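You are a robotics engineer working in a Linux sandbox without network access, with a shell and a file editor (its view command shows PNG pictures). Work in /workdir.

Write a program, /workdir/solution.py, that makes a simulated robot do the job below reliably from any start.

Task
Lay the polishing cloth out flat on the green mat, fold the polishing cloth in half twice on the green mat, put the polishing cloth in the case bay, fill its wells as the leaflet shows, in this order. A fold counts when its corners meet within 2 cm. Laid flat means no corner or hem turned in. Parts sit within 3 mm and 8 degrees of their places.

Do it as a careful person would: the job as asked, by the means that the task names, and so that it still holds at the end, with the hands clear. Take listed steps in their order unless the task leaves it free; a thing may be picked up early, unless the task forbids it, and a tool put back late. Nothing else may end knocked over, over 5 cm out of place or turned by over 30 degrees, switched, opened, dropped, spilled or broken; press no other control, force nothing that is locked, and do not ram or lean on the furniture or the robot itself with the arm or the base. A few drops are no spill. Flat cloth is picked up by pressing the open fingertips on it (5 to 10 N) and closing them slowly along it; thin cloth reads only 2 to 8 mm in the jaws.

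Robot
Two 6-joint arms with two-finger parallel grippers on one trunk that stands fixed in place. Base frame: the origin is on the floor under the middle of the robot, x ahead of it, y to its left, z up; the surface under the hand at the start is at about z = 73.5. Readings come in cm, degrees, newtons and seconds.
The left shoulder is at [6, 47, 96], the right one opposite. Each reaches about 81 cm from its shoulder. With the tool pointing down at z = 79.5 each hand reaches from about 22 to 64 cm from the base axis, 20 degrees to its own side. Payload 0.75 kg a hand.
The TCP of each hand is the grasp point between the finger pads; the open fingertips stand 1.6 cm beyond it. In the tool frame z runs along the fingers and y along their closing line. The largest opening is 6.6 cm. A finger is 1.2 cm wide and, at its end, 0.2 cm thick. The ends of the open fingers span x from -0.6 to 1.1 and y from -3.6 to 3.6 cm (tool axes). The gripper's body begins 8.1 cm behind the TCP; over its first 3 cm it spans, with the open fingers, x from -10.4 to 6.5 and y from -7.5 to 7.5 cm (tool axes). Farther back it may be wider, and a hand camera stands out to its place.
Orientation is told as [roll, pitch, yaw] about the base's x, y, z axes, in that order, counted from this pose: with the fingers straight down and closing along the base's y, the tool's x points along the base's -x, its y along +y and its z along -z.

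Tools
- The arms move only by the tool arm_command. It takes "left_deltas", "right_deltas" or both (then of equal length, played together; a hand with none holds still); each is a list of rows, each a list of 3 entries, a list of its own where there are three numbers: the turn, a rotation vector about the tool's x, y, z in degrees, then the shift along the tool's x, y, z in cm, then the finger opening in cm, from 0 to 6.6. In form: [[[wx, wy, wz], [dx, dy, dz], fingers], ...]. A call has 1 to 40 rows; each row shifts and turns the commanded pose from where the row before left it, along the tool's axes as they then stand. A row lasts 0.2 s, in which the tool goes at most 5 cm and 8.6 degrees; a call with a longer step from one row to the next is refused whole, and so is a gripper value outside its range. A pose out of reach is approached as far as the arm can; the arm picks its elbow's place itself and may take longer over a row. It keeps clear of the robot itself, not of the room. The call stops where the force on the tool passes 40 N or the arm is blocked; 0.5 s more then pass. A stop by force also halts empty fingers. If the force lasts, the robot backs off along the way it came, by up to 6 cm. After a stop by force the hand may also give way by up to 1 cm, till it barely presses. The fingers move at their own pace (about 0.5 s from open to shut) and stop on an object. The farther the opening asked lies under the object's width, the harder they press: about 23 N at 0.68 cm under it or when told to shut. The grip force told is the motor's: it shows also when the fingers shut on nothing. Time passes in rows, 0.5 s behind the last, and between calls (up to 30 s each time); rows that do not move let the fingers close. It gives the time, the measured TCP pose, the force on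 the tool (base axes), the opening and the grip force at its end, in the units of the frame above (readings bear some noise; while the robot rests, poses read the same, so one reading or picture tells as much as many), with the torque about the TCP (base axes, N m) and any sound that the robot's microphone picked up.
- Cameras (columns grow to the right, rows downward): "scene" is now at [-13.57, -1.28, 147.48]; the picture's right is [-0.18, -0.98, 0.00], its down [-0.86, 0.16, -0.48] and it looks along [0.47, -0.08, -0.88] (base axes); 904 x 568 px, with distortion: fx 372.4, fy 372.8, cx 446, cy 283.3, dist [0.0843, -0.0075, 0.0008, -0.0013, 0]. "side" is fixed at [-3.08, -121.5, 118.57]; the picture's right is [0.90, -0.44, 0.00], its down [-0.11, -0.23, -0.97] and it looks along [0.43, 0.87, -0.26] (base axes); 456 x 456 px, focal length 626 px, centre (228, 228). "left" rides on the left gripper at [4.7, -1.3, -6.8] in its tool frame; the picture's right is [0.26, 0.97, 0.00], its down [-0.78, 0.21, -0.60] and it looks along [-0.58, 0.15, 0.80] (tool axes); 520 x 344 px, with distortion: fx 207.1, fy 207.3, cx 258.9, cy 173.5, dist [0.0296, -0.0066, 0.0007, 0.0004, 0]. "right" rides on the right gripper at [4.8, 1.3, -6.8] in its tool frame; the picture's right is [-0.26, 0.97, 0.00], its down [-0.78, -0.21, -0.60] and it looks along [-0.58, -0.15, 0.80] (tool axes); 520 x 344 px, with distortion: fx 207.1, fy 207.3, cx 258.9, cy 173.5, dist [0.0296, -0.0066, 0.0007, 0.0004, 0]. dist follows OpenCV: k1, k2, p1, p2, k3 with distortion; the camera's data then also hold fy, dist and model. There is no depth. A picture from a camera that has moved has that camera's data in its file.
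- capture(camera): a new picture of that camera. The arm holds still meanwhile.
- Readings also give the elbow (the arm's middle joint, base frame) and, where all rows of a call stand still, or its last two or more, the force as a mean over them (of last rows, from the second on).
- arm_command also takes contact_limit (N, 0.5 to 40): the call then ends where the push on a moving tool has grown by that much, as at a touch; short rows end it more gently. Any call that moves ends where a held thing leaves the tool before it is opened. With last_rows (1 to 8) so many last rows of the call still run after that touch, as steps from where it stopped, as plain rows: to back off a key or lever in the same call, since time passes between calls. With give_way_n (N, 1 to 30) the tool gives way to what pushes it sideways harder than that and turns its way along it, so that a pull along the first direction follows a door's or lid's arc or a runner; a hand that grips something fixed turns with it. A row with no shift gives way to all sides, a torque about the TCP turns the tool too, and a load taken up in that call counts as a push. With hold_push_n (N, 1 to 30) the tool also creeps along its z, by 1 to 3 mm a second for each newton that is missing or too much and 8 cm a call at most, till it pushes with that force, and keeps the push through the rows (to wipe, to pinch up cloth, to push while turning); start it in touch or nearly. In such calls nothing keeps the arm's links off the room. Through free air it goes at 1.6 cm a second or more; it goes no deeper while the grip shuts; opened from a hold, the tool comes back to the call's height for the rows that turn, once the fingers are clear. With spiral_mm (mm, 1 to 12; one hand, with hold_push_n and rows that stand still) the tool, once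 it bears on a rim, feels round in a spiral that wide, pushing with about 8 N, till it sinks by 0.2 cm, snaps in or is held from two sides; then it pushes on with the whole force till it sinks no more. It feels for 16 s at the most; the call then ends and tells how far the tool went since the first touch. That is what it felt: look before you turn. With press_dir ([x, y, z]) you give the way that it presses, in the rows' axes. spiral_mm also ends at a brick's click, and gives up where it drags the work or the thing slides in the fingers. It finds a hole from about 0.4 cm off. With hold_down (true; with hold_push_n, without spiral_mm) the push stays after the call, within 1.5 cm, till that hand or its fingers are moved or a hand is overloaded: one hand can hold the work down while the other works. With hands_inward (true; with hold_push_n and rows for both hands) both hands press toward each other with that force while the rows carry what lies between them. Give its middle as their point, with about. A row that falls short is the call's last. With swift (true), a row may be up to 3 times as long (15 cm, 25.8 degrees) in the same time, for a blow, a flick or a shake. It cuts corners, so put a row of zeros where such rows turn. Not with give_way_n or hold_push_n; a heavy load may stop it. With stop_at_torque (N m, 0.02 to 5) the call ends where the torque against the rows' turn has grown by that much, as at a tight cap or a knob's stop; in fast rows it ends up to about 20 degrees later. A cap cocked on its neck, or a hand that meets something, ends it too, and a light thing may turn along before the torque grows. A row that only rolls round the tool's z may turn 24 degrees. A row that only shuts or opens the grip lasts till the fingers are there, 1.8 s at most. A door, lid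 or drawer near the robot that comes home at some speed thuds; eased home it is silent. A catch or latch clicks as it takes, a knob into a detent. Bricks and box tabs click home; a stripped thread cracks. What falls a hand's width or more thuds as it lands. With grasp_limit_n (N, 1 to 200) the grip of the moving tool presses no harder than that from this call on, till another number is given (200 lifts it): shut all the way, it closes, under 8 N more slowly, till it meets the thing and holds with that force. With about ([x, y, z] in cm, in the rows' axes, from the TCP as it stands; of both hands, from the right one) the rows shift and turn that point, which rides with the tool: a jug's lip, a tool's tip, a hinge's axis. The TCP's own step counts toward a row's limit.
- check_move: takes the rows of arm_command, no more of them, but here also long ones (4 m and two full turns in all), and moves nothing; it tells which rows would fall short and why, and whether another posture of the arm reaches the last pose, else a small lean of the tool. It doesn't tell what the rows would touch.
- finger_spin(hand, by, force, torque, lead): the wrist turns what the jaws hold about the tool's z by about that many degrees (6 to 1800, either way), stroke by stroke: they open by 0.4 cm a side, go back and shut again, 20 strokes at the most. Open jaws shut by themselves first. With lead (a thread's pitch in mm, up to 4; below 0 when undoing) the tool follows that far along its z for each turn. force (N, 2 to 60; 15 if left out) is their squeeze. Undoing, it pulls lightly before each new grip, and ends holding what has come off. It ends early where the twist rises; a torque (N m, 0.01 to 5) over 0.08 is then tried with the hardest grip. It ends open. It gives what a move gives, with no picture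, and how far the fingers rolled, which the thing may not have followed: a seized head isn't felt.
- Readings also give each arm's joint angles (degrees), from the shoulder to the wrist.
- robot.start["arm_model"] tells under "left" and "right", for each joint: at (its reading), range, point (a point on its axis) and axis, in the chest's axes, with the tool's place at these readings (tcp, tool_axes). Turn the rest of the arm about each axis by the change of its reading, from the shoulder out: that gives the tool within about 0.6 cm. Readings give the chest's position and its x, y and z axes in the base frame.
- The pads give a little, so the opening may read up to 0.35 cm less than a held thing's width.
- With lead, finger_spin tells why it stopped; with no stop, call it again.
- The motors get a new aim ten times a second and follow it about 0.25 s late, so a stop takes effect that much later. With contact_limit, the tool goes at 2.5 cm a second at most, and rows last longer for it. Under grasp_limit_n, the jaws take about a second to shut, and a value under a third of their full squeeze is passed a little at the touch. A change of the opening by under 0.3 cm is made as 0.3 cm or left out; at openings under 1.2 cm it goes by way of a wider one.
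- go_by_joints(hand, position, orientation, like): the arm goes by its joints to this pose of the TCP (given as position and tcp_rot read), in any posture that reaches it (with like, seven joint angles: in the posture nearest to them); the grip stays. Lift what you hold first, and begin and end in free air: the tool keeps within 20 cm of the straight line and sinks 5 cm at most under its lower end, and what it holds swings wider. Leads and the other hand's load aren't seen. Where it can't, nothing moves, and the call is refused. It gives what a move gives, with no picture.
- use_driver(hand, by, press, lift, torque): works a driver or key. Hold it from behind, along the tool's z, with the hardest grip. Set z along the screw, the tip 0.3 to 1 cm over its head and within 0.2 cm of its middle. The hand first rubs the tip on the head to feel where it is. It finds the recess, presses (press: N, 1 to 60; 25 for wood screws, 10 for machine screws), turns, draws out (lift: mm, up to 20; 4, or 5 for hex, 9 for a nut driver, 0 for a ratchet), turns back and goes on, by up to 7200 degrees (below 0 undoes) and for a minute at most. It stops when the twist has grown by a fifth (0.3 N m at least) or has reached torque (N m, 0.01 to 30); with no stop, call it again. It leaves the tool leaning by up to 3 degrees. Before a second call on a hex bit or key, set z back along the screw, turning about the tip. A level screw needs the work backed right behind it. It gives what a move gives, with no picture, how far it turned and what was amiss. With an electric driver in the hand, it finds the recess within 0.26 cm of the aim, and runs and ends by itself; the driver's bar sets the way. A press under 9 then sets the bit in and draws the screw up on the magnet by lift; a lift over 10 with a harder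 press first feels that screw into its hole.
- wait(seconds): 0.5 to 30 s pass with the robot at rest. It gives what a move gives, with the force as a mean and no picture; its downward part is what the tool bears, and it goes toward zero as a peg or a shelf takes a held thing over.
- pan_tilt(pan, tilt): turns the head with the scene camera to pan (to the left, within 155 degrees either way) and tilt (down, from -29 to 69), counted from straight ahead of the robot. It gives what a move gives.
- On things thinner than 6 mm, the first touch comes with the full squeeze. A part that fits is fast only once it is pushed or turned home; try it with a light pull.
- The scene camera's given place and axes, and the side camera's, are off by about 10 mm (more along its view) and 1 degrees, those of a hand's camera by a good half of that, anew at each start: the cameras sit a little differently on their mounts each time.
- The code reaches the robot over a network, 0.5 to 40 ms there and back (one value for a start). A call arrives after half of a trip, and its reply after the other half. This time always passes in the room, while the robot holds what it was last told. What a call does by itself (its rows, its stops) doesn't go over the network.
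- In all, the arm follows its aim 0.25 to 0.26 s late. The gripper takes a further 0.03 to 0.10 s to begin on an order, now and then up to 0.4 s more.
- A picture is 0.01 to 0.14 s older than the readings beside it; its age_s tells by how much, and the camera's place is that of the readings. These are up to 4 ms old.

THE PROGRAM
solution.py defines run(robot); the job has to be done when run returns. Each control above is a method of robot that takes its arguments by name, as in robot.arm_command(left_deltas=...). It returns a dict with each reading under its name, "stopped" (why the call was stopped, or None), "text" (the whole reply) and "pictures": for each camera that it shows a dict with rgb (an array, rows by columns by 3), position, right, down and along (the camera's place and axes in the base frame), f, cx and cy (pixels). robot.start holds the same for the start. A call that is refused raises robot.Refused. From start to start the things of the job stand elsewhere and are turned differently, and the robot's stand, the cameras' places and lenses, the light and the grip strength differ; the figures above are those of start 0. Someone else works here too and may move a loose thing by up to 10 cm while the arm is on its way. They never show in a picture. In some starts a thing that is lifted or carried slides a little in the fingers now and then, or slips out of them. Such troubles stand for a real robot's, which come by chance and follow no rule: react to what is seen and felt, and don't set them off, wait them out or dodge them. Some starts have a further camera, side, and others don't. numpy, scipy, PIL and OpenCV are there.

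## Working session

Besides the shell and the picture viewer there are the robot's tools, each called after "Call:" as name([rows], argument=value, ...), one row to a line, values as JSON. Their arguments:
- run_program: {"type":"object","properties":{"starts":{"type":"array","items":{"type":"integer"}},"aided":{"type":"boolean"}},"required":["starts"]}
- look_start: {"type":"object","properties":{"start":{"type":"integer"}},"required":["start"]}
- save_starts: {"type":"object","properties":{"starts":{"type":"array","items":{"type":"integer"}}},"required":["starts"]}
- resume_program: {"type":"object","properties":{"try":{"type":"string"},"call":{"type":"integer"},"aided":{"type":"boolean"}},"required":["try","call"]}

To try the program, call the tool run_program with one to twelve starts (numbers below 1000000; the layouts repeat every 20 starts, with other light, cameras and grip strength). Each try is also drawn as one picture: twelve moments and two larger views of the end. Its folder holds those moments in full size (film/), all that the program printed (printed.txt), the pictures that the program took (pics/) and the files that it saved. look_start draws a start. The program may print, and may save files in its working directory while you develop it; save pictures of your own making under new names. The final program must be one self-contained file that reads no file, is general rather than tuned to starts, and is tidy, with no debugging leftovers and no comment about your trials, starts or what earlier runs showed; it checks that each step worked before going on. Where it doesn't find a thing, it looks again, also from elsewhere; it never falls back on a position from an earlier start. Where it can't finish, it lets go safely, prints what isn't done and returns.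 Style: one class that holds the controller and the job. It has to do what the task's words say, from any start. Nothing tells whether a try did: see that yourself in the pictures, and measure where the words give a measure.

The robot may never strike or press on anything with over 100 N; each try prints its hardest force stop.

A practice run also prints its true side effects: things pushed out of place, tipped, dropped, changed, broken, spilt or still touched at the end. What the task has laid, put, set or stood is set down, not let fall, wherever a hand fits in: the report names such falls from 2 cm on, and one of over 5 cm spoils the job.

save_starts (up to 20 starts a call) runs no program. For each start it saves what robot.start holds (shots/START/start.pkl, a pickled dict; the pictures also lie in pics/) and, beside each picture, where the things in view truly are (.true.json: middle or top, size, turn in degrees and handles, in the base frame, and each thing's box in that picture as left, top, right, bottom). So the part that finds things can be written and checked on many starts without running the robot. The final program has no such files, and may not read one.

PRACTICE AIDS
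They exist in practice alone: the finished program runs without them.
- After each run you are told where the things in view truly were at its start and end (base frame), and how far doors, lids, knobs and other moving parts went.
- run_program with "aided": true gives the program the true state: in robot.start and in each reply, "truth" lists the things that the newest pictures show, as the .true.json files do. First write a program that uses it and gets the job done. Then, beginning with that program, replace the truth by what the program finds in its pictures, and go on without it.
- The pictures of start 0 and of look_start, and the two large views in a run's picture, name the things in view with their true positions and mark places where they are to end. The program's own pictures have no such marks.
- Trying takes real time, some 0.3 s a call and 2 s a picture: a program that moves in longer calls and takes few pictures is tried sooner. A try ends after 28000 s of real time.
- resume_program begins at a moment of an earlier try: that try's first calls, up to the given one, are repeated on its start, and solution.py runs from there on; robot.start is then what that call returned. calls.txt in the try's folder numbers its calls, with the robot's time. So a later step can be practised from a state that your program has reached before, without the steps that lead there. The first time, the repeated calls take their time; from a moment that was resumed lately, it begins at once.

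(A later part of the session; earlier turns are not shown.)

```bash
cd /workdir; ls; wc -l src/*.py; cat src/00_head.py src/10_arms.py
```

```text
__pycache__
base.py
cm.py
cu.py
dev.py
dv.py
exp.py
fing.py
hm.py
hp.py
ident.py
kin.py
lg.py
lg2.sh
mock.py
mont.py
pdata.py
pics
plan1.py
rs.sh
runs
shots
solution.py
sq.py
src
src_079
src_086
src_090
src_093
src_095
src_096
src_102
src_103
src_104
src_105
src_106
start0
tm.py
tmp
tw.py
v.sh
vis.py
vv.sh
vw.py
vw2.py
   173 src/00_head.py
   277 src/10_arms.py
   235 src/20_cams.py
   127 src/30_cloth_sight.py
   195 src/40_cloth_hand.py
   292 src/45_flat.py
   293 src/50_fold.py
   296 src/60_parts_sight.py
   183 src/70_parts.py
    78 src/90_job.py
  2149 total
"""Lay out and fold a polishing cloth, put it in its case and fill the case's wells.

Lengths are in cm and angles in degrees, in the robot's base frame. A pose is
(point, axes) of the middle between the fingertips, where it truly is.
"""
import re
from itertools import permutations

import cv2
import numpy as np
from scipy.optimize import least_squares
from scipy.spatial.transform import Rotation

HANDS = ("left", "right")
SIDE = {"left": 1, "right": -1}
OTHER = {"left": "right", "right": "left"}
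UP = np.array([0.0, 0.0, 1.0])
TOOL_DOWN = np.diag([-1.0, 1.0, -1.0])
TIP = np.array([0.4, 0.0, 1.6])     # the fingertips, from the TCP in tool axes
UPPER_ARM, FOREARM, HAND = 30.6, 30.0, 20.0
TRUNK_X = 23.5                      # near the table the hands keep this far ahead of the robot's middle
OPEN = 6.6
BODY = np.array([                   # boxes round the gripper, in tool axes from the fingertips
    [[-3.4, -7.5, -10.1], [2.6, 7.5, -6.6]],
    [[-10.8, -2.5, -14.6], [2.6, 2.5, -9.7]],
    [[2.6, -3.5, -11.0], [6.3, 3.5, -7.9]],
    [[-4.5, -4.5, -23.0], [4.5, 4.5, -10.0]]])
BODY_CORNERS = np.array([[box[i, 0], box[j, 1], box[k, 2]] for box in BODY for i, j, k in np.ndindex(2, 2, 2)])

TABLE_Z = 73.5
MAT_Z = 73.7
TRAVEL_Z = 88.0                     # fingertips at this height clear all that stands on the table
TABLE_EDGE, TABLE_END = 24.0, 38.0  # from the mat's middle toward the robot, and to the left
MAT = 37.0                          # side of the green mat
CLOTH = 30.0                        # side of the cloth
INSET, TIP_INSET = 1.1, 0.65        # how far from its tip a corner is pinched: to drag, and to hang a hem flat
ROLL = 33                           # how far the hands tip over as they lay the second fold down
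CASE_Z = 75.7                       # top of the case's block of wells
FLOOR_Z = 73.9                      # floor of the wells and the bay
WELL_DEPTH = 1.68                   # below the chamfer
BAY = np.array([0.0, 5.0, 0.0])     # the bay's middle, in the case's axes

# The parts in the leaflet's order. well: x, y and radius in the case's axes; grip: the fingertips' height
# over the foot; bands: (bottom, top, radius, colour) from the foot up; rings: (height, radius, half the arc)
# of the edges that the camera of the holding hand sees.
PARTS = {
    "dust blower": {
        "well": (7.2, -12.1, 1.27), "grip": 3.5,
        "bands": ((0, 3.4, 1.2, "red"), (3.4, 5.7, 1.8, "red"), (5.7, 8.8, 0.3, None))},
    "lens spray": {
        "well": (7.2, -7.1, 1.47), "grip": 3.6,
        "bands": ((0, 2.8, 1.4, None), (2.8, 6.4, 1.4, "cool"), (6.4, 8.8, 0.9, "blue")),
        "rings": ((0, 1.4, 70), (2.37, 1.41, 70), (5.0, 1.41, 60), (6.26, 0.94, 80), (8.8, 0.8, 180))},
    "dusting brush": {
        "well": (1.82, -12.1, 1.02), "grip": 2.8,
        "bands": ((0, 4.0, 0.95, "dark"), (4.0, 5.3, 0.8, None), (5.3, 7.2, 0.95, "brown")),
        "rings": ((0, 0.95, 70), (4.1, 0.8, 70), (5.3, 0.74, 70), (7.2, 0.68, 180))},
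    "swab tube": {
        "well": (1.82, -7.1, 1.17), "grip": 4.2,
        "bands": ((0, 2.2, 1.1, None), (2.2, 4.9, 1.1, "dark"), (4.9, 6.5, 1.1, None), (6.5, 7.6, 1.15, "yellow")),
        "rings": ((0, 1.1, 70), (2.53, 1.11, 70), (5.1, 1.11, 60), (6.35, 1.16, 60), (7.55, 1.17, 180))},
    "grease pot": {
        "well": (-2.58, -9.6, 1.88), "grip": 2.1,
        "bands": ((0, 2.6, 1.78, None), (2.6, 3.6, 1.85, "slate")),
        "rings": ((0, 1.8, 60), (2.6, 1.86, 60), (3.6, 1.85, 180))},
    "green filter": {
        "well": (-7.2, -12.1, 1.69), "grip": 1.9,
        "bands": ((0, 3.2, 1.6, "green"),), "rings": ((0, 1.6, 60), (3.2, 1.6, 180))},
    "red filter": {
        "well": (-7.2, -7.1, 1.69), "grip": 1.9,
        "bands": ((0, 3.2, 1.6, "red"),), "rings": ((0, 1.6, 60), (3.2, 1.6, 180))}}

BLOWER = (  # the outlines of the held dust blower's stem, bulb and nozzle, as (height, radius)
    ((0, 1.21), (0.05, 1.26), (2.5, 1.26)),
    ((2.5, 1.36), (3.2, 1.76), (4.2, 1.94), (5.2, 1.78), (5.7, 1.48), (6.2, 1.13), (7, 0.35)),
    ((7, 0.32), (8.68, 0.32), (8.8, 0.2)))
BULB, SQUEEZE = 4.4, 0.835          # the height of the bulb's middle, and how much narrower the pads make it

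STEPS = ["lay the cloth flat", "fold it twice", "put it in the bay"] + ["seat the " + name for name in PARTS]


def vec(*values):
    return np.array(values, float)


def norm(v):
    return np.linalg.norm(v, axis=-1)


def unit(v):
    return v / np.maximum(norm(v), 1e-9)[..., None]


def turn(rotvec):
    return Rotation.from_rotvec(rotvec, degrees=True).as_matrix()


def rotvec(matrix):
    return Rotation.from_matrix(matrix).as_rotvec(degrees=True)


def heading(v):
    return np.degrees(np.arctan2(v[1], v[0]))


def toward(angle):
    return vec(np.cos(np.radians(angle)), np.sin(np.radians(angle)), 0)


def wrap(angle, period=360.0):
    return (angle + period / 2) % period - period / 2


def above(value, limit, width):
    """A soft test: 0 well under the limit, 1 well over it."""
    return np.clip((value - limit) / width + 0.5, 0, 1)


def at_height(point, z):
    return vec(point[0], point[1], z)


def grid(half_x, half_y, step):
    """Level offsets round the origin."""
    x, y = np.meshgrid(*(np.arange(-half, half + step / 2, step) for half in (half_x, half_y)))
    return np.stack([x.ravel(), y.ravel(), np.zeros(x.size)], -1)


def yaw_of(axes):
    """The yaw of a tool once it is stood upright the shortest way."""
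    upright = turn(unit(np.cross(axes[:, 2], -UP)) * lean_of(axes)) @ axes
    return heading(-upright[:, 0])


def lean_of(axes):
    return np.degrees(np.arccos(np.clip(-axes[2, 2], -1, 1)))


def tool_axes(yaw, lean=0.0):
    """Fingers down, leaning forward along yaw, closing level and across it."""
    return turn(UP * yaw) @ turn(vec(0, -lean, 0)) @ TOOL_DOWN


class Job:
    """The controller and the job."""

    def __init__(self, robot):
        self.robot = robot
        self.reading = robot.start
        self.shoulder = {h: np.add(robot.start["arm_model"][h]["point"][1], robot.start["chest position"])
                         for h in HANDS}
        self.command = {h: self.read_tcp(h) for h in HANDS}
        self.opening = {h: OPEN for h in HANDS}
        self.arm_errors = {h: [] for h in HANDS}
        self.told_mount, self.mount = {}, {}
        for h in HANDS:
            camera = self.camera_of(robot.start["pictures"][h])
            point, axes = self.command[h]
            self.told_mount[h] = (axes.T @ (camera["at"] - point) - TIP, axes.T @ camera["axes"])
            self.mount[h] = self.told_mount[h]
        self.gains = {name: np.ones(3) for name in HANDS + ("scene",)}
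        self.head_error = np.zeros(6)
        self.mat, self.mat_axes = None, np.eye(3)
        self.grip_turn = {h: 0 for h in HANDS}
        self.grip_doubt = {h: np.inf for h in HANDS}
        self.let_go_at, self.tried = [], []
        self.line, self.fold_heading = None, 0
        self.held, self.lean = None, 0
        self.case, self.case_axes = None, np.eye(3)
        self.places = {}
        self.seated = []
        self.done = []

    # ------------------------------------------------------------------ arms

    def read_tcp(self, hand):
        angles = self.reading[hand + "_tcp_rot"]
        axes = Rotation.from_euler("xyz", angles, degrees=True).as_matrix() @ TOOL_DOWN
        return np.array(self.reading[hand + "_position"], float), axes

    def arm_plane(self, hand, point, axes):
        """The turn into the arm's upright plane, and a key for how near two postures are."""
        wrist = point - HAND * axes[:, 2]
        return turn(UP * heading(wrist - self.shoulder[hand])), np.r_[point, wrist]

    def arm_error(self, hand, point, axes):
        """Shift and turn from a read pose to the true one, smoothed over all sightings but the last."""
        if not self.arm_errors[hand]:
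            return np.zeros(3), np.eye(3)
        plane, key = self.arm_plane(hand, point, axes)
        keys, errors = (np.array(column) for column in zip(*self.arm_errors[hand][-40:]))

        def likeness(a):
            return 4 + np.exp(-(norm(a - keys) / 45) ** 2) + 0.05 * np.exp(-(norm(a - keys) / 20) ** 2)

        noise = np.diag([0.1] * (len(keys) - 1) + [0.001])
        error = likeness(key) @ np.linalg.solve(likeness(keys[:, None]) + noise, errors)
        return plane @ error[:3], turn(plane @ error[3:])

    def note_arm_error(self, hand, read, true):
        plane, key = self.arm_plane(hand, *read)
        error = np.r_[plane.T @ (true[0] - read[0]), plane.T @ rotvec(true[1] @ read[1].T)]
        self.arm_errors[hand].append((key, error))

    def true_pose(self, hand, point, axes):
        shift, rotation = self.arm_error(hand, point, axes)
        return point + shift, rotation @ axes

    def tcp_for(self, hand, point, axes):
        read = point, axes
        for _ in range(3):
            shift, rotation = self.arm_error(hand, *read)
            read = point - shift, rotation.T @ axes
        return read[0] - read[1] @ TIP, read[1]

    def pose(self, hand):
        """Where the fingertips are."""
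        point, axes = self.read_tcp(hand)
        return self.true_pose(hand, point + axes @ TIP, axes)

    def aim(self, hand):
        """Where the fingertips are told to be."""
        point, axes = self.command[hand]
        return self.true_pose(hand, point + axes @ TIP, axes)

    def reaches(self, hand, point, axes, margin=2.4):
        """Whether the arm gets there, margin within its limits and with the gripper's body over the table."""
        if max(point[2], MAT_Z) + (BODY_CORNERS @ axes[2]).min() < MAT_Z + 0.3:
            return False
        shift, rotation = self.arm_error(hand, point, axes)
        point, axes = point - shift, rotation.T @ axes
        wrist = point - axes @ TIP - HAND * axes[:, 2] - self.shoulder[hand]
        span, out = norm(wrist), norm(wrist[:2])
        if not 16 < span < UPPER_ARM + FOREARM - margin or (point[0] < TRUNK_X and point[2] < TABLE_Z + 9):
            return False
        rise = np.arctan2(out, wrist[2]) - np.arccos((UPPER_ARM ** 2 + span ** 2 - FOREARM ** 2)
                                                     / (2 * UPPER_ARM * span))
        elbow = UPPER_ARM * (toward(heading(wrist)) * np.sin(rise) + UP * np.cos(rise))
        forearm = unit(wrist - elbow)
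        bent_down = np.cross(forearm, axes[:, 2]) @ toward(heading(wrist) + 90)
        return np.degrees(rise) < 81.3 - margin and bent_down > 0.3 and forearm @ axes[:, 2] > -0.5

    @staticmethod
    def gripper_boxes(opening):
        fingers = np.array([[[-half, opening / 2, top], [half, opening / 2 + thick, top + 1.65]]
                            for half, thick, top in ((1.1, 0.9, -1.65), (1.6, 1.6, -3.3), (2.1, 2.3, -4.95), (2.6, 3, -6.6))])
        return np.concatenate([BODY, fingers])

    def off_gripper(self, points, pose, opening):
        """How far each of the points is from a gripper in this pose."""
        boxes, local = self.gripper_boxes(opening), (points - pose[0]) @ pose[1]
        local[:, 1] = np.abs(local[:, 1])
        return norm(np.maximum(np.maximum(boxes[:, :1] - local, local - boxes[:, 1:]), 0)).min(0)

    def clearance(self, point, axes, opening=OPEN, ignore=()):
        """How far the gripper stays from the parts and, unless it works on one of them (ignore), the case."""
        balls = [np.r_[foot + axis * z, radius] for name, (foot, axis) in self.places.items() if name not in ignore
                 for low, high, radius, _ in PARTS[name]["bands"] for z in np.linspace(low + radius / 3, high - radius / 3, 3)]
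        if self.case is not None and not ignore:
            balls += [np.r_[self.in_case(x, 14, CASE_Z - 0.8), 1] for x in np.arange(-9, 9.1, 1.2)]
        if not balls:
            return np.inf
        balls = np.array(balls)
        return (self.off_gripper(balls[:, :3], (point, axes), opening) - balls[:, 3]).min()

    def hands_apart(self, left, right):
        """How far the two grippers stay from each other in these poses."""
        shares = np.stack(np.meshgrid(*[np.linspace(0, 1, 5)] * 3), -1).reshape(-1, 1, 3)
        points = (BODY[:, 0] + shares * (BODY[:, 1] - BODY[:, 0])).reshape(-1, 3)
        return min(self.off_gripper(a[0] + points @ a[1].T, b, 4).min() for a, b in ((left, right), (right, left)))

    def bearing(self, hand, point):
        return heading(point - self.shoulder[hand])

    def leaning(self, hand, point, yaw=None, wish=0):
        """Tool axes with this yaw that lean away from the shoulder as near to the wish as the reach allows; or None.

        High over the table they lean a little more, since a stretched arm reads its friction as a great force.
        """
        out = self.bearing(hand, point)

        def axes(lean):
            return turn(toward(out - 90) * lean) @ tool_axes(out if yaw is None else yaw)

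        for lean in np.r_[np.arange(wish, 85, 2), np.arange(wish - 2, -1, -2)]:
            if self.reaches(hand, point, axes(lean)):
                for _ in range(int(np.clip(point[2] - MAT_Z - 4, 0, 5))):
                    lean += 2 * (not self.reaches(hand, point, axes(lean), 5) and self.reaches(hand, point, axes(lean + 2)))
                return axes(lean)
        return None

    @staticmethod
    def rows_between(start, end, step):
        """Rows that lead the hands together from start to end; each is {hand: (TCP point, axes, opening)}."""
        turns = {h: rotvec(start[h][1].T @ end[h][1]) for h in end}
        count = max(max(norm(end[h][0] - start[h][0]) / step, norm(turns[h]) / 8.3) for h in end)
        count = max(1, int(np.ceil(count)))
        return [{h: (start[h][0] + (end[h][0] - start[h][0]) * f, start[h][1] @ turn(turns[h] * f), end[h][2]) for h in end}
                for f in np.arange(1, count + 1) / count]

    def present_row(self, hands):
        return {h: self.command[h] + (self.opening[h],) for h in hands}

    def route(self, ways, step=4.0):
        """Rows through the waypoints; each is {hand: (point, axes, opening)}, with None for no change."""
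        rows = [self.present_row([h for way in ways for h in way])]
        for way in ways:
            goal = dict(rows[-1])
            for h, (point, axes, opening) in way.items():
                pose = goal[h][:2] if point is None else self.tcp_for(h, point, axes)
                goal[h] = pose + (goal[h][2] if opening is None else opening,)
            rows += self.rows_between(rows[-1], goal, step)
        return rows[1:]

    def holds(self, hand):
        return self.opening[hand] == 0 and self.reading[hand + "_opening"] > 0.015

    def play(self, rows, **options):
        """Send the rows; False if the robot stopped on the way.

        It also stops for its own friction, and where fingertips leave cloth that they only pressed on;
        then the rows are taken up again.
        """
        holding, false_stops = list(filter(self.holds, HANDS)), 0
        while rows:
            passed = [self.present_row(rows[0])] + rows[:40]
            deltas = {h + "_deltas": [[rotvec(a[h][1].T @ b[h][1]).tolist(), (a[h][1].T @ (b[h][0] - a[h][0])).tolist(),
                                       float(b[h][2])] for a, b in zip(passed, passed[1:])] for h in rows[0]}
            lags = {h: self.command[h][0] - self.read_tcp(h)[0] for h in rows[0]}
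            self.reading = self.robot.arm_command(**deltas, **options)
            stop = self.reading["stopped"] or "".join(line for line in self.reading["text"].splitlines() if "short by" in line)
            found = re.search(r"row (\d+)", stop)
            last = min(int(found.group(1)) if found else 40, len(passed) - 1)
            for h, (point, axes, self.opening[h]) in passed[last].items():
                self.command[h] = (point, axes)
            if "now the measured one" in stop:
                self.command = {h: self.read_tcp(h) for h in HANDS}
            elif stop:
                for h in lags:
                    self.place_command(h, [row[h] for row in passed[:last + 1]], h + " hand out of reach" in stop, lags[h])
            rows = rows[last:]
            if stop:
                false_stops += 1
                harmless = "left the tool" in stop or ("passed its limit" in stop and self.way_is_free(passed[last]))
                if not harmless or false_stops > 6 or not all(map(self.holds, holding)):
                    return False
                rows = self.rows_between(self.present_row(lags), passed[last], 1.2) + rows
        return True

    def way_is_free(self, row):
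        """Whether the hands touch nothing, with this row leading through the air or up from the table."""
        poses = {h: self.pose(h) for h in HANDS}
        rises = {h: row[h][0][2] - self.read_tcp(h)[0][2] for h in row}
        return (not self.held and self.hands_apart(*poses.values()) > 1
                and all((rise > 0.5 or poses[h][0][2] + min(rise, 0) > MAT_Z + 4)
                        and self.clearance(*poses[h], self.opening[h]) > 0.5 for h, rise in rises.items()))

    def place_command(self, hand, passed, short, lag):
        """After a stop the command lies on the rows' line, as far as the tool got, unless the arm fell short."""
        point, axes = self.read_tcp(hand)
        best = np.inf
        for a, b in zip(passed, passed[1:]):
            for f in np.linspace(0, 1, 11):
                pose = (a[0] + (b[0] - a[0]) * f, a[1] @ turn(rotvec(a[1].T @ b[1]) * f))
                miss = norm(pose[0] - point) + 0.05 * norm(rotvec(pose[1].T @ axes))
                if miss < best:
                    best, self.command[hand] = miss, pose
        if best > 2.5 or short:
            self.command[hand] = (point + lag, axes)

    def move(self, hand, point, axes=None, opening=None, step=4.0, rest=0, **options):
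        axes = self.aim(hand)[1] if axes is None else axes
        ways = [{hand: (point, axes, opening)}] + [{hand: (None, None, None)}] * rest
        return self.play(self.route(ways, step), **options)

    def steer(self, goals, **options):
        """One step to {hand: (point, axes)} that also makes up for how far the hand trails."""
        way = {}
        for h, (point, axes) in goals.items():
            (at, turned), (aim, aimed) = self.pose(h), self.aim(h)
            lag, twist = aim - at, rotvec(aimed @ turned.T)
            way[h] = (point + lag / max(1, norm(lag) / 2.5), turn(twist / max(1, norm(twist) / 7)) @ axes, None)
        return self.play(self.route([way], 1.5), **options)

    def station(self, hand, point=None, axes=None):
        """A pose, by default the present aim, as (point, yaw, least lean) with the yaw as the wrist counts it."""
        if point is None:
            point, axes = self.aim(hand)
        out = self.bearing(hand, point)
        return point, out + wrap(yaw_of(axes) - out), lean_of(axes)

    def ways_along(self, stations, step=4.6):
        """Waypoints through a list of {hand: station} that lean as the reach needs; None if out of reach."""
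        ways = []
        for start, end in zip(stations, stations[1:]):
            count = int(max(max(norm(end[h][0] - start[h][0]) / step, abs(end[h][1] - start[h][1]) / 24) for h in end)) + 1
            for f in np.arange(1, count + 1) / count:
                ways.append({})
                for h in end:
                    point, yaw, least = (u + (v - u) * f for u, v in zip(start[h], end[h]))
                    ways[-1][h] = (point, self.leaning(h, point, yaw, least), None)
                    if ways[-1][h][1] is None:
                        return None
        return ways

    def room_along(self, stations):
        """The least clearance on the way through these stations; far below zero if they are out of reach."""
        ways = self.ways_along(stations[:1] + stations)
        return -99 if ways is None else min(self.clearance(*way[h][:2], 3) for way in ways for h in way)

    def carry(self, stations, step=2.5, **options):
        """Take the hands together from where they are through a list of {hand: station}."""
        ways = self.ways_along([{h: self.station(h) for h in stations[0]}] + stations, step)
        return ways is not None and self.play(self.route(ways, 4.95), **options)

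    def approach(self, poses, opening):
        """Go over everything on the table to {hand: (point, axes)}."""
        start = {h: self.station(h) for h in poses}
        end = {h: self.station(h, *poses[h]) for h in poses}
        stations = [start]
        if any(norm((end[h][0] - start[h][0])[:2]) > 6 or abs(end[h][1] - start[h][1]) > 30 for h in poses):
            stations += [{h: (at_height(p, max(p[2], TRAVEL_Z)), yaw, lean) for h, (p, yaw, lean) in place.items()}
                         for place in (start, end)]
        ways = (self.ways_along(stations) or []) + [{h: poses[h] + (None,) for h in poses}]
        ways = [{h: way[h][:2] + (opening,) for h in way} for way in ways]
        return self.play(self.route(ways + [{h: (None, None, None) for h in poses}], 4.8))

    def grip(self, openings, **options):
        """Work the fingers through {hand: openings} with the arms still."""
        count = max(len(o) for o in openings.values())
        return self.play([{h: self.command[h] + (o[min(i, len(o) - 1)],) for h, o in openings.items()}
                          for i in range(count)], **options)

    def parking(self, hand):
        return self.shoulder[hand] + vec(18, 0, 8), tool_axes(-10 * SIDE[hand])

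    def park(self, *hands):
        """Raise the hands, then draw them back beside the shoulders."""
        hands, opening = hands or HANDS, None if self.held else OPEN
        if "left" in hands and self.hands_apart(*map(self.pose, HANDS)) < 5:
            self.move("left", self.aim("left")[0] + vec(0, 12, 3))
        if not self.approach({h: self.parking(h) for h in hands}, opening):
            for h in 2 * hands:
                point = self.pose(h)[0]
                self.move(h, point + UP * 2 - toward(self.bearing(h, point)) * 6 * (point[2] > TABLE_Z + 1.5))
                self.approach({h: self.parking(h)}, opening)
        for h in hands:
            if norm(self.pose(h)[0] - self.aim(h)[0]) > 2:
                self.command[h] = self.read_tcp(h)
                self.approach({h: self.parking(h)}, opening)
```

```bash
cd /workdir; cat src/20_cams.py src/30_cloth_sight.py
```

```text
    # --------------------------------------------------------------- cameras

    @staticmethod
    def camera_of(picture):
        u, _, v = np.linalg.svd(np.array([picture["right"], picture["down"], picture["along"]], float).T)
        lens = np.array([[picture["f"], 0, picture["cx"]], [0, picture.get("fy", picture["f"]), picture["cy"]],
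                         [0, 0, 1.0]])
        return {"at": np.array(picture["position"], float), "axes": u @ v, "lens": lens,
                "dist": np.array(picture.get("dist", np.zeros(5)), float),
                "rgb": np.asarray(picture["rgb"], np.float32)}

    @staticmethod
    def moved(camera, change):
        """The camera shifted and turned by six numbers; it turns about its pivot if it has one."""
        rotation, pivot = turn(change[3:6]), camera.get("pivot", camera["at"])
        return dict(camera, at=pivot + rotation @ (camera["at"] - pivot) + change[:3], axes=rotation @ camera["axes"])

    @staticmethod
    def project(camera, points):
        local = (points - camera["at"]) @ camera["axes"]
        depth = np.maximum(local[..., 2], 1e-3)
        x, y = local[..., 0] / depth, local[..., 1] / depth
        k1, k2, p1, p2 = camera["dist"][:4]
        r2 = np.minimum(x * x + y * y, 4)
        scale = 1 + k1 * r2 + k2 * r2 * r2
        plane = np.stack([x * scale + 2 * p1 * x * y + p2 * (r2 + 2 * x * x),
                          y * scale + 2 * p2 * x * y + p1 * (r2 + 2 * y * y)], -1)
        return plane * np.diag(camera["lens"])[:2] + camera["lens"][:2, 2]

    @staticmethod
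    def on_plane(camera, pixels, z):
        flat = cv2.undistortPoints(np.array(pixels, float).reshape(-1, 1, 2), camera["lens"], camera["dist"])
        rays = np.c_[flat[:, 0], np.ones(len(flat))] @ camera["axes"].T
        return camera["at"] + rays * ((z - camera["at"][2]) / rays[:, 2])[:, None]

    @staticmethod
    def sample(image, pixels):
        pixels = np.clip(pixels, -9, 9999).astype(np.float32)
        return cv2.remap(image, pixels[..., 0], pixels[..., 1], cv2.INTER_LINEAR, borderValue=0)

    @staticmethod
    def chroma(rgb):
        """Log ratios of red and of blue to green."""
        log = np.log(rgb + 4)
        return log[..., 0] - log[..., 1], log[..., 2] - log[..., 1]

    def look(self, name):
        """A new picture with the best known pose of its camera."""
        camera = self.camera_of(self.robot.capture(camera=name)["pictures"][name])
        camera["rgb"] *= self.gains[name].astype(np.float32)
        camera["name"] = name
        if name == "scene":
            return self.moved(camera, self.head_error)
        offset, axes = self.told_mount[name]
        tool = camera["axes"] @ axes.T
        camera["read"] = (camera["at"] - tool @ offset, tool)
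        return self.mounted(camera, self.true_pose(name, *camera["read"]))

    def mounted(self, camera, pose):
        offset, axes = self.mount[camera["name"]]
        return dict(camera, at=pose[0] + pose[1] @ offset, axes=pose[1] @ axes)

    def pose_behind(self, camera):
        """The pose of the hand that carries this camera."""
        offset, axes = self.mount[camera["name"]]
        tool = camera["axes"] @ axes.T
        return camera["at"] - tool @ offset, tool

    def edge_hits(self, camera, points, outward, width, strength):
        """Search across model edges, width pixels to each side.

        strength(inside, outside) rates the colours on both sides of a place.
        Gives the best pixels, the edges' normals in the picture and the ratings.
        """
        pixels = self.project(camera, points)
        normals = unit(self.project(camera, points + outward * 1e-2) - pixels)
        steps = np.arange(-width - 2, width + 2.01, 0.25)
        lines = pixels[:, None] + normals[:, None] * steps[None, :, None]
        colours = self.sample(cv2.GaussianBlur(camera["rgb"], (0, 0), 0.7), lines)
        rating = strength(colours[:, :-16], colours[:, 16:]) * (colours.sum(-1).min(1) > 0)[:, None]
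        peak = rating * np.abs(colours[:, 11:-5] - colours[:, 5:-11]).sum(-1)
        rows, best = np.arange(len(points)), peak.argmax(1)
        return lines[rows, best + 8], normals, rating[rows, best]

    def fit_camera(self, camera, edges, widths, spread):
        """Correct a camera's pose on known edges: a list of (points, along, outward, strength).

        spread tells how far each of the six numbers may be off, 0 for none.
        Gives the change, and for each point whether it was seen in its place.
        """
        points, along = (np.concatenate([edge[i] for edge in edges]) for i in (0, 1))
        change, seen = np.zeros(6), np.zeros(len(points), bool)
        for width in widths:
            guess = self.moved(camera, change)
            found = [self.edge_hits(guess, p, out, width, strength) for p, _, out, strength in edges]
            hits, _, rating = (np.concatenate(column) for column in zip(*found))
            good = rating > 0
            if good.sum() < 12:
                return change, np.zeros(len(points), bool)
            tangent = unit(self.project(guess, points + along * 1e-2) - self.project(guess, points))
            across = tangent[:, ::-1] * vec(1, -1)

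            def misses(x):
                return ((self.project(self.moved(camera, x), points) - hits) * across).sum(1)

            def costs(x, scale):
                off = misses(x * spread)[good] / max(scale, 0.5)
                return np.r_[np.sign(off) * np.sqrt(np.log1p(off ** 2)), x / 2]

            for scale in (width / 3, width / 8):
                change = spread * least_squares(costs, change / np.maximum(spread, 1e-9), args=(scale,), max_nfev=15).x
            seen = good & (np.abs(misses(change)) < 1.2)
        return change, seen

    # ----------------------------------------------------------- calibration

    @staticmethod
    def finger_edges(opening):
        """Points on the fingertips' outline as the hand's camera sees it, with tangents and normals."""
        points, along, outward = [], [], []
        for side in (1, -1):
            front, back = vec(0.486, opening / 2, 0), vec(-0.486, opening / 2 - 0.01, -0.02)
            rim = front + vec(0, 0.19, 0)
            for a, b, out in ((front, back, vec(0, -1, 0)), (rim, rim + vec(0.62, 1.27, -3), vec(1, 0, 0.2)),
                              (back, back + vec(-1.09, 0.31, -3), vec(-0.3, -1, 0))):
                mirror = vec(1, side, 1)
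                points += [(a + (b - a) * f) * mirror for f in np.linspace(0.15, 0.85, 8)]
                along += [(b - a) * mirror] * 8
                outward += [out * mirror] * 8
        return np.array(points), np.array(along), np.array(outward)

    def calibrate_mount(self, camera):
        """Find where a hand's camera sits from its view of the open fingers."""
        hand = camera["name"]
        view = dict(camera, at=self.told_mount[hand][0], axes=self.told_mount[hand][1])
        points, along, outward = self.finger_edges(self.reading[hand + "_opening"])
        normals = unit(self.project(view, points + outward * 1e-2) - self.project(view, points))
        light = cv2.GaussianBlur(np.log(view["rgb"][..., 1] + 25), (0, 0), 2)
        axis = np.arange(-2.2, 2.21, 0.17)
        shifts = np.stack(np.meshgrid(axis, axis, axis), -1).reshape(-1, 3)
        pixels = self.project(view, points[None] - shifts[:, None])
        contrast = self.sample(light, pixels + 3 * normals) - self.sample(light, pixels - 3 * normals)
        view["at"] = view["at"] + shifts[np.clip(contrast, 0, 0.6).mean(1).argmax()]

        def brighter(inside, outside):
            return 1.0 * (outside[..., 1] > 1.25 * inside[..., 1] + 4)

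        change, seen = self.fit_camera(view, [(points, along, outward, brighter)], (6, 3, 2),
                                       vec(1, 1, 1, 0.2, 0.2, 0.2))
        if seen.mean() < 0.7:
            return False
        view = self.moved(view, change)
        self.mount[hand] = (view["at"], view["axes"])
        return True

    def on_mat(self, x, y, z=MAT_Z):
        return at_height(self.mat + self.mat_axes @ vec(x, y, 0), z)

    def mat_edges(self):
        def green_to_wood(inside, outside):
            red, blue = self.chroma(outside)
            return 1.0 * ((self.chroma(inside)[0] < -0.22) & (inside[..., 1] > 35) & (red > -0.14) & (red < 0.26)
                          & (blue < -0.06) & (outside[..., 0] > 1.35 * inside[..., 0]))

        edges = []
        for angle in (0, 90, 180, 270):
            out, along = self.mat_axes @ toward(angle), self.mat_axes @ toward(angle + 90)
            points = self.mat + out * MAT / 2 + along * np.linspace(-17.5, 17.5, 30)[:, None]
            edges.append((points, np.tile(along, (30, 1)), np.tile(out, (30, 1)), green_to_wood))
        return edges

    def fit_to_mat(self, camera, widths, spread):
        """The change that puts the camera right by the mat's edges, or None if too few show."""
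        change, seen = self.fit_camera(camera, self.mat_edges(), widths, spread)
        sides = np.sort(seen.reshape(4, -1).sum(1))
        return change if sides[1] >= 7 and sides.sum() >= 45 else None

    def balance_colours(self, camera):
        """Set a camera's gains so that the mat has its known colour."""
        grid = np.array([[self.on_mat(x, y) for x in range(-16, 17, 2)] for y in range(-16, 17, 2)])
        colours = self.sample(camera["rgb"], self.project(camera, grid)).reshape(-1, 3)
        colours = colours[(self.chroma(colours)[0] < -0.25) & (colours[:, 1] > 55)]
        if len(colours) > 30:
            gains = vec(71, 114, 94) / np.median(colours, 0)
            self.gains[camera["name"]] = self.gains[camera["name"]] * gains / gains[1]

    def find_mat(self, camera):
        red, _ = self.chroma(cv2.GaussianBlur(camera["rgb"], (0, 0), 1.2))
        green = (red < -0.27) & (camera["rgb"][..., 1] > camera["rgb"][..., 2]) & (camera["rgb"][..., 1] > 45)
        green = cv2.morphologyEx(green.astype(np.uint8), cv2.MORPH_OPEN, np.ones((3, 3), np.uint8))
        outlines = cv2.findContours(green, cv2.RETR_EXTERNAL, cv2.CHAIN_APPROX_NONE)[0]
        for outline in sorted(outlines, key=cv2.contourArea, reverse=True)[:3]:
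            points = self.on_plane(camera, outline[:, 0], MAT_Z)[:, :2].astype(np.float32)
            centre, size, angle = cv2.minAreaRect(points)
            if max(abs(s - MAT) for s in size) < 4:
                self.mat, self.mat_axes = at_height(centre, MAT_Z), turn(UP * wrap(angle, 90))
                return True
        return False

    def calibrate_head(self):
        """Find the mat and set the scene camera right by it."""
        for pan, tilt in ((0, 48), (15, 44), (-15, 52)):
            self.reading = self.robot.pan_tilt(pan=pan, tilt=tilt)
            camera = self.look("scene")
            if self.find_mat(camera):
                change = self.fit_to_mat(camera, (6, 3, 2), vec(1, 1, 1, 0.7, 0.7, 1.5))
                if change is not None:
                    self.head_error = change
                    self.balance_colours(self.moved(camera, change))
                    return True
        return False

    def calibrate_arm(self, hand):
        """Look at the mat from two places to learn the camera's mount and the arm's error."""
        side = SIDE[hand]
        mounted = False
        for x, y, z, yaw in ((-12, 9, 25, -30), (3, 15, 25, -90), (-13, 12, 20, -60), (-8, 14, 30, -45)):
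            point = self.on_mat(x, y * side, TABLE_Z + z)
            axes = self.leaning(hand, point, yaw * side)
            if axes is None:
                continue
            self.move(hand, point, axes, OPEN, 4.8, rest=2)
            camera = self.look(hand)
            mounted = mounted or self.calibrate_mount(camera)
            camera = self.mounted(camera, self.true_pose(hand, *camera["read"]))
            change = self.fit_to_mat(camera, (26, 12, 5, 2), vec(1, 1, 0.7, 3, 3, 3)) if mounted else None
            if change is not None:
                camera = self.moved(camera, change)
                self.note_arm_error(hand, camera["read"], self.pose_behind(camera))
                if len(self.arm_errors[hand]) == 1:
                    self.balance_colours(camera)
                else:
                    break
        self.park(hand)
        return bool(self.arm_errors[hand])

    # ------------------------------------------------------ seeing the cloth

    def behind_fingers(self, camera):
        """The pixels of a hand's picture that its fingers cover."""
        point, axes = self.pose_behind(camera)
        gap = self.reading[camera["name"] + "_opening"] / 2
        shape = np.array([[x, gap + y, z] for xs, ys, z in (((-0.6, 0.6), (-0.1, 0.3), 0.1), ((-2.4, 1.7), (0, 2.4), -5))
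                          for x in xs for y in ys])
        covered = np.zeros(camera["rgb"].shape[:2], np.uint8)
        for side in (1, -1):
            pixels = self.project(camera, point + (shape * vec(1, side, 1)) @ axes.T)
            cv2.fillConvexPoly(covered, cv2.convexHull(np.clip(pixels, -999, 1999).astype(np.int32)), 1)
        return covered

    def cloth_outline(self, camera, centre=None, z=MAT_Z + 0.1):
        """The cloth's outline from above, anticlockwise in steps of 0.2, and which of it is in plain view.

        With a centre, only the part near it. None if no cloth shows.
        """
        if centre is None:
            cell, (x, y) = 0.125, np.meshgrid(np.arange(-30, 32, 0.125), np.arange(-24, 52, 0.125))
        else:
            middle = (centre - self.mat) @ self.mat_axes
            cell, (x, y) = 0.06, np.meshgrid(*(middle[i] + np.arange(-11, 11, 0.06) for i in (0, 1)))
        ground = np.stack([x, y, np.full_like(x, z - MAT_Z)], -1) @ self.mat_axes.T + self.mat
        pixels = self.project(camera, ground)
        rgb = cv2.GaussianBlur(self.sample(camera["rgb"], pixels), (0, 0), 1)
        plain = 1 - (self.behind_fingers(camera) if camera["name"] in HANDS else 0 * camera["rgb"][..., 0])
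        plain = (self.sample(plain.astype(np.float32), pixels) > 0.99).astype(np.uint8)
        red, blue = self.chroma(rgb)
        over_mat = np.maximum(abs(x), abs(y)) < MAT / 2 - 0.6
        mask = np.where(over_mat, (red > 0.06) & (rgb[..., 0] > 35), (red > 0.29) & (red - blue > 0.62)) & plain
        mask = cv2.morphologyEx(mask, cv2.MORPH_CLOSE, np.ones((5, 5), np.uint8))
        outlines = cv2.findContours(mask, cv2.RETR_EXTERNAL, cv2.CHAIN_APPROX_NONE)[0]
        outline = max(outlines, key=cv2.contourArea, default=None)
        if outline is None or cv2.contourArea(outline) * cell ** 2 < (60 if centre is None else 6):
            return None
        if cv2.contourArea(outline, oriented=True) < 0:
            outline = outline[::-1]
        cells = outline[:, 0, 1], outline[:, 0, 0]
        plain = cv2.erode(plain, np.ones((7, 7), np.uint8), borderValue=0)[cells]
        points = sum(np.roll(ground[cells], shift, 0) for shift in (-2, -1, 0, 1, 2)) / 5
        length = np.r_[0, np.cumsum(norm(np.roll(points, -1, 0) - points))]
        stations = np.arange(0, length[-1], 0.2)
        points = np.stack([np.interp(stations, length[:-1], points[:, i]) for i in range(3)], -1)
        return points, np.interp(stations, length[:-1], plain) > 0.9

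    @staticmethod
    def corners_of(outline):
        """The outline's corners: tip, inward heading, angle, blunt (tip to outline) and both straight runs."""
        points, plain = outline
        ahead, behind = (unit(np.roll(points, shift, 0) - points) for shift in (-12, 12))
        sharp = np.where(np.cross(ahead, behind)[:, 2] > 0, (ahead * behind).sum(1), -1)
        peaks = sharp >= np.max([np.roll(sharp, shift) for shift in range(-10, 11)], 0)
        corners = []
        for i in np.flatnonzero(peaks & (sharp > -0.75) & plain):
            lines = []
            for way in (1, -1):
                run = (i + way * np.arange(4, 160)) % len(points)
                near = points[run[:15]][plain[run[:15]]]
                if len(near) < 7:
                    break
                along = np.linalg.svd(near - near.mean(0))[2][0]
                along = along * np.sign(along @ (near[-1] - near[0]))
                off = np.abs(np.cross(along, points[run] - near.mean(0))[:, 2])
                bent = np.flatnonzero(off > 0.25 + 0.016 * np.arange(len(run)))
                lines.append((near.mean(0), along, 0.2 * (4 + (bent[0] if len(bent) else len(run)))))
            if len(lines) < 2 or lines[0][1] @ lines[1][1] < -0.95:
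                continue
            (a, u, run_ahead), (b, v, run_behind) = lines
            tip = a + u * np.cross(b - a, v)[2] / np.cross(u, v)[2] if u @ v < 0.95 else points[i] - u
            blunt = norm(points - tip).min()
            corners.append({"tip": tip if blunt < 0.8 else points[i], "yaw": heading(u + v), "blunt": blunt,
                            "angle": np.degrees(np.arccos(u @ v)), "runs": (run_ahead, run_behind)})
        return corners

    @staticmethod
    def corner_doubt(corner):
        """How unlike a true corner of the cloth this is; under 1 it is a good one."""
        return (abs(corner["angle"] - 88) / 25 + max(0, corner["blunt"] - 0.3) / 0.4
                + max(0, 6 - min(corner["runs"])) / 4 + max(0, 12 - max(corner["runs"])) / 20)

    def waviness(self, camera, box):
        """How unevenly the cloth is shaded round the middle of its enclosing box, in percent."""
        points = at_height(box[0], MAT_Z + 0.6) + grid(6, 6, 0.2).reshape(61, 61, 3) @ turn(UP * box[2]).T
        light = np.log(self.sample(camera["rgb"], self.project(camera, points)) @ vec(1, 0.5, 0) + 5)
        return 100 * (cv2.GaussianBlur(light, (0, 0), 2) - cv2.GaussianBlur(light, (0, 0), 10)).std()

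    def see_cloth(self):
        """The cloth's outline, corners (the best first), area and enclosing box; None if it does not show."""
        self.park()
        camera = self.look("scene")
        outline = self.cloth_outline(camera)
        if outline is None:
            return None
        flat = outline[0][:, :2].astype(np.float32)
        box = cv2.minAreaRect(flat)
        return {"outline": outline[0], "corners": sorted(self.corners_of(outline), key=self.corner_doubt),
                "area": cv2.contourArea(flat), "sides": sorted(box[1]), "waves": self.waviness(camera, box),
                "box": np.array([at_height(p, MAT_Z) for p in cv2.boxPoints(box)])}

    def box_corner(self, sight, way):
        """The cloth's corner that lies farthest along the heading way; its doubt is high if it is amiss."""
        ideal = max(sight["box"], key=lambda p: p @ toward(way))
        corner = min(sight["corners"], key=lambda c: norm(c["tip"] - ideal), default=None)
        if corner is None or norm(corner["tip"] - ideal) > 4:
            return {"tip": ideal, "yaw": way + 180, "blunt": 4, "angle": 90, "runs": (0, 0)}
        return corner

    def overhang(self, sight):
        return np.abs((sight["outline"] - self.mat) @ self.mat_axes)[:, :2].max() - MAT / 2

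    def corner_from_hand(self, hand, corner):
        """The same corner as the hand's camera shows it, or None if the cloth's edge is not there."""
        outline = self.cloth_outline(self.look_placed(hand), corner["tip"])
        if outline is None:
            return None

        def unlike(other):
            return norm(other["tip"] - corner["tip"]) / 3 + abs(wrap(other["yaw"] - corner["yaw"])) / 60

        best = min(self.corners_of(outline), key=unlike, default=None)
        if best and unlike(best) < 1.3:
            return best
        near = outline[0][outline[1] & (norm(outline[0] - corner["tip"]) < 3.5)]
        return dict(corner, tip=near[(near @ toward(corner["yaw"])).argmin()]) if len(near) else None
```

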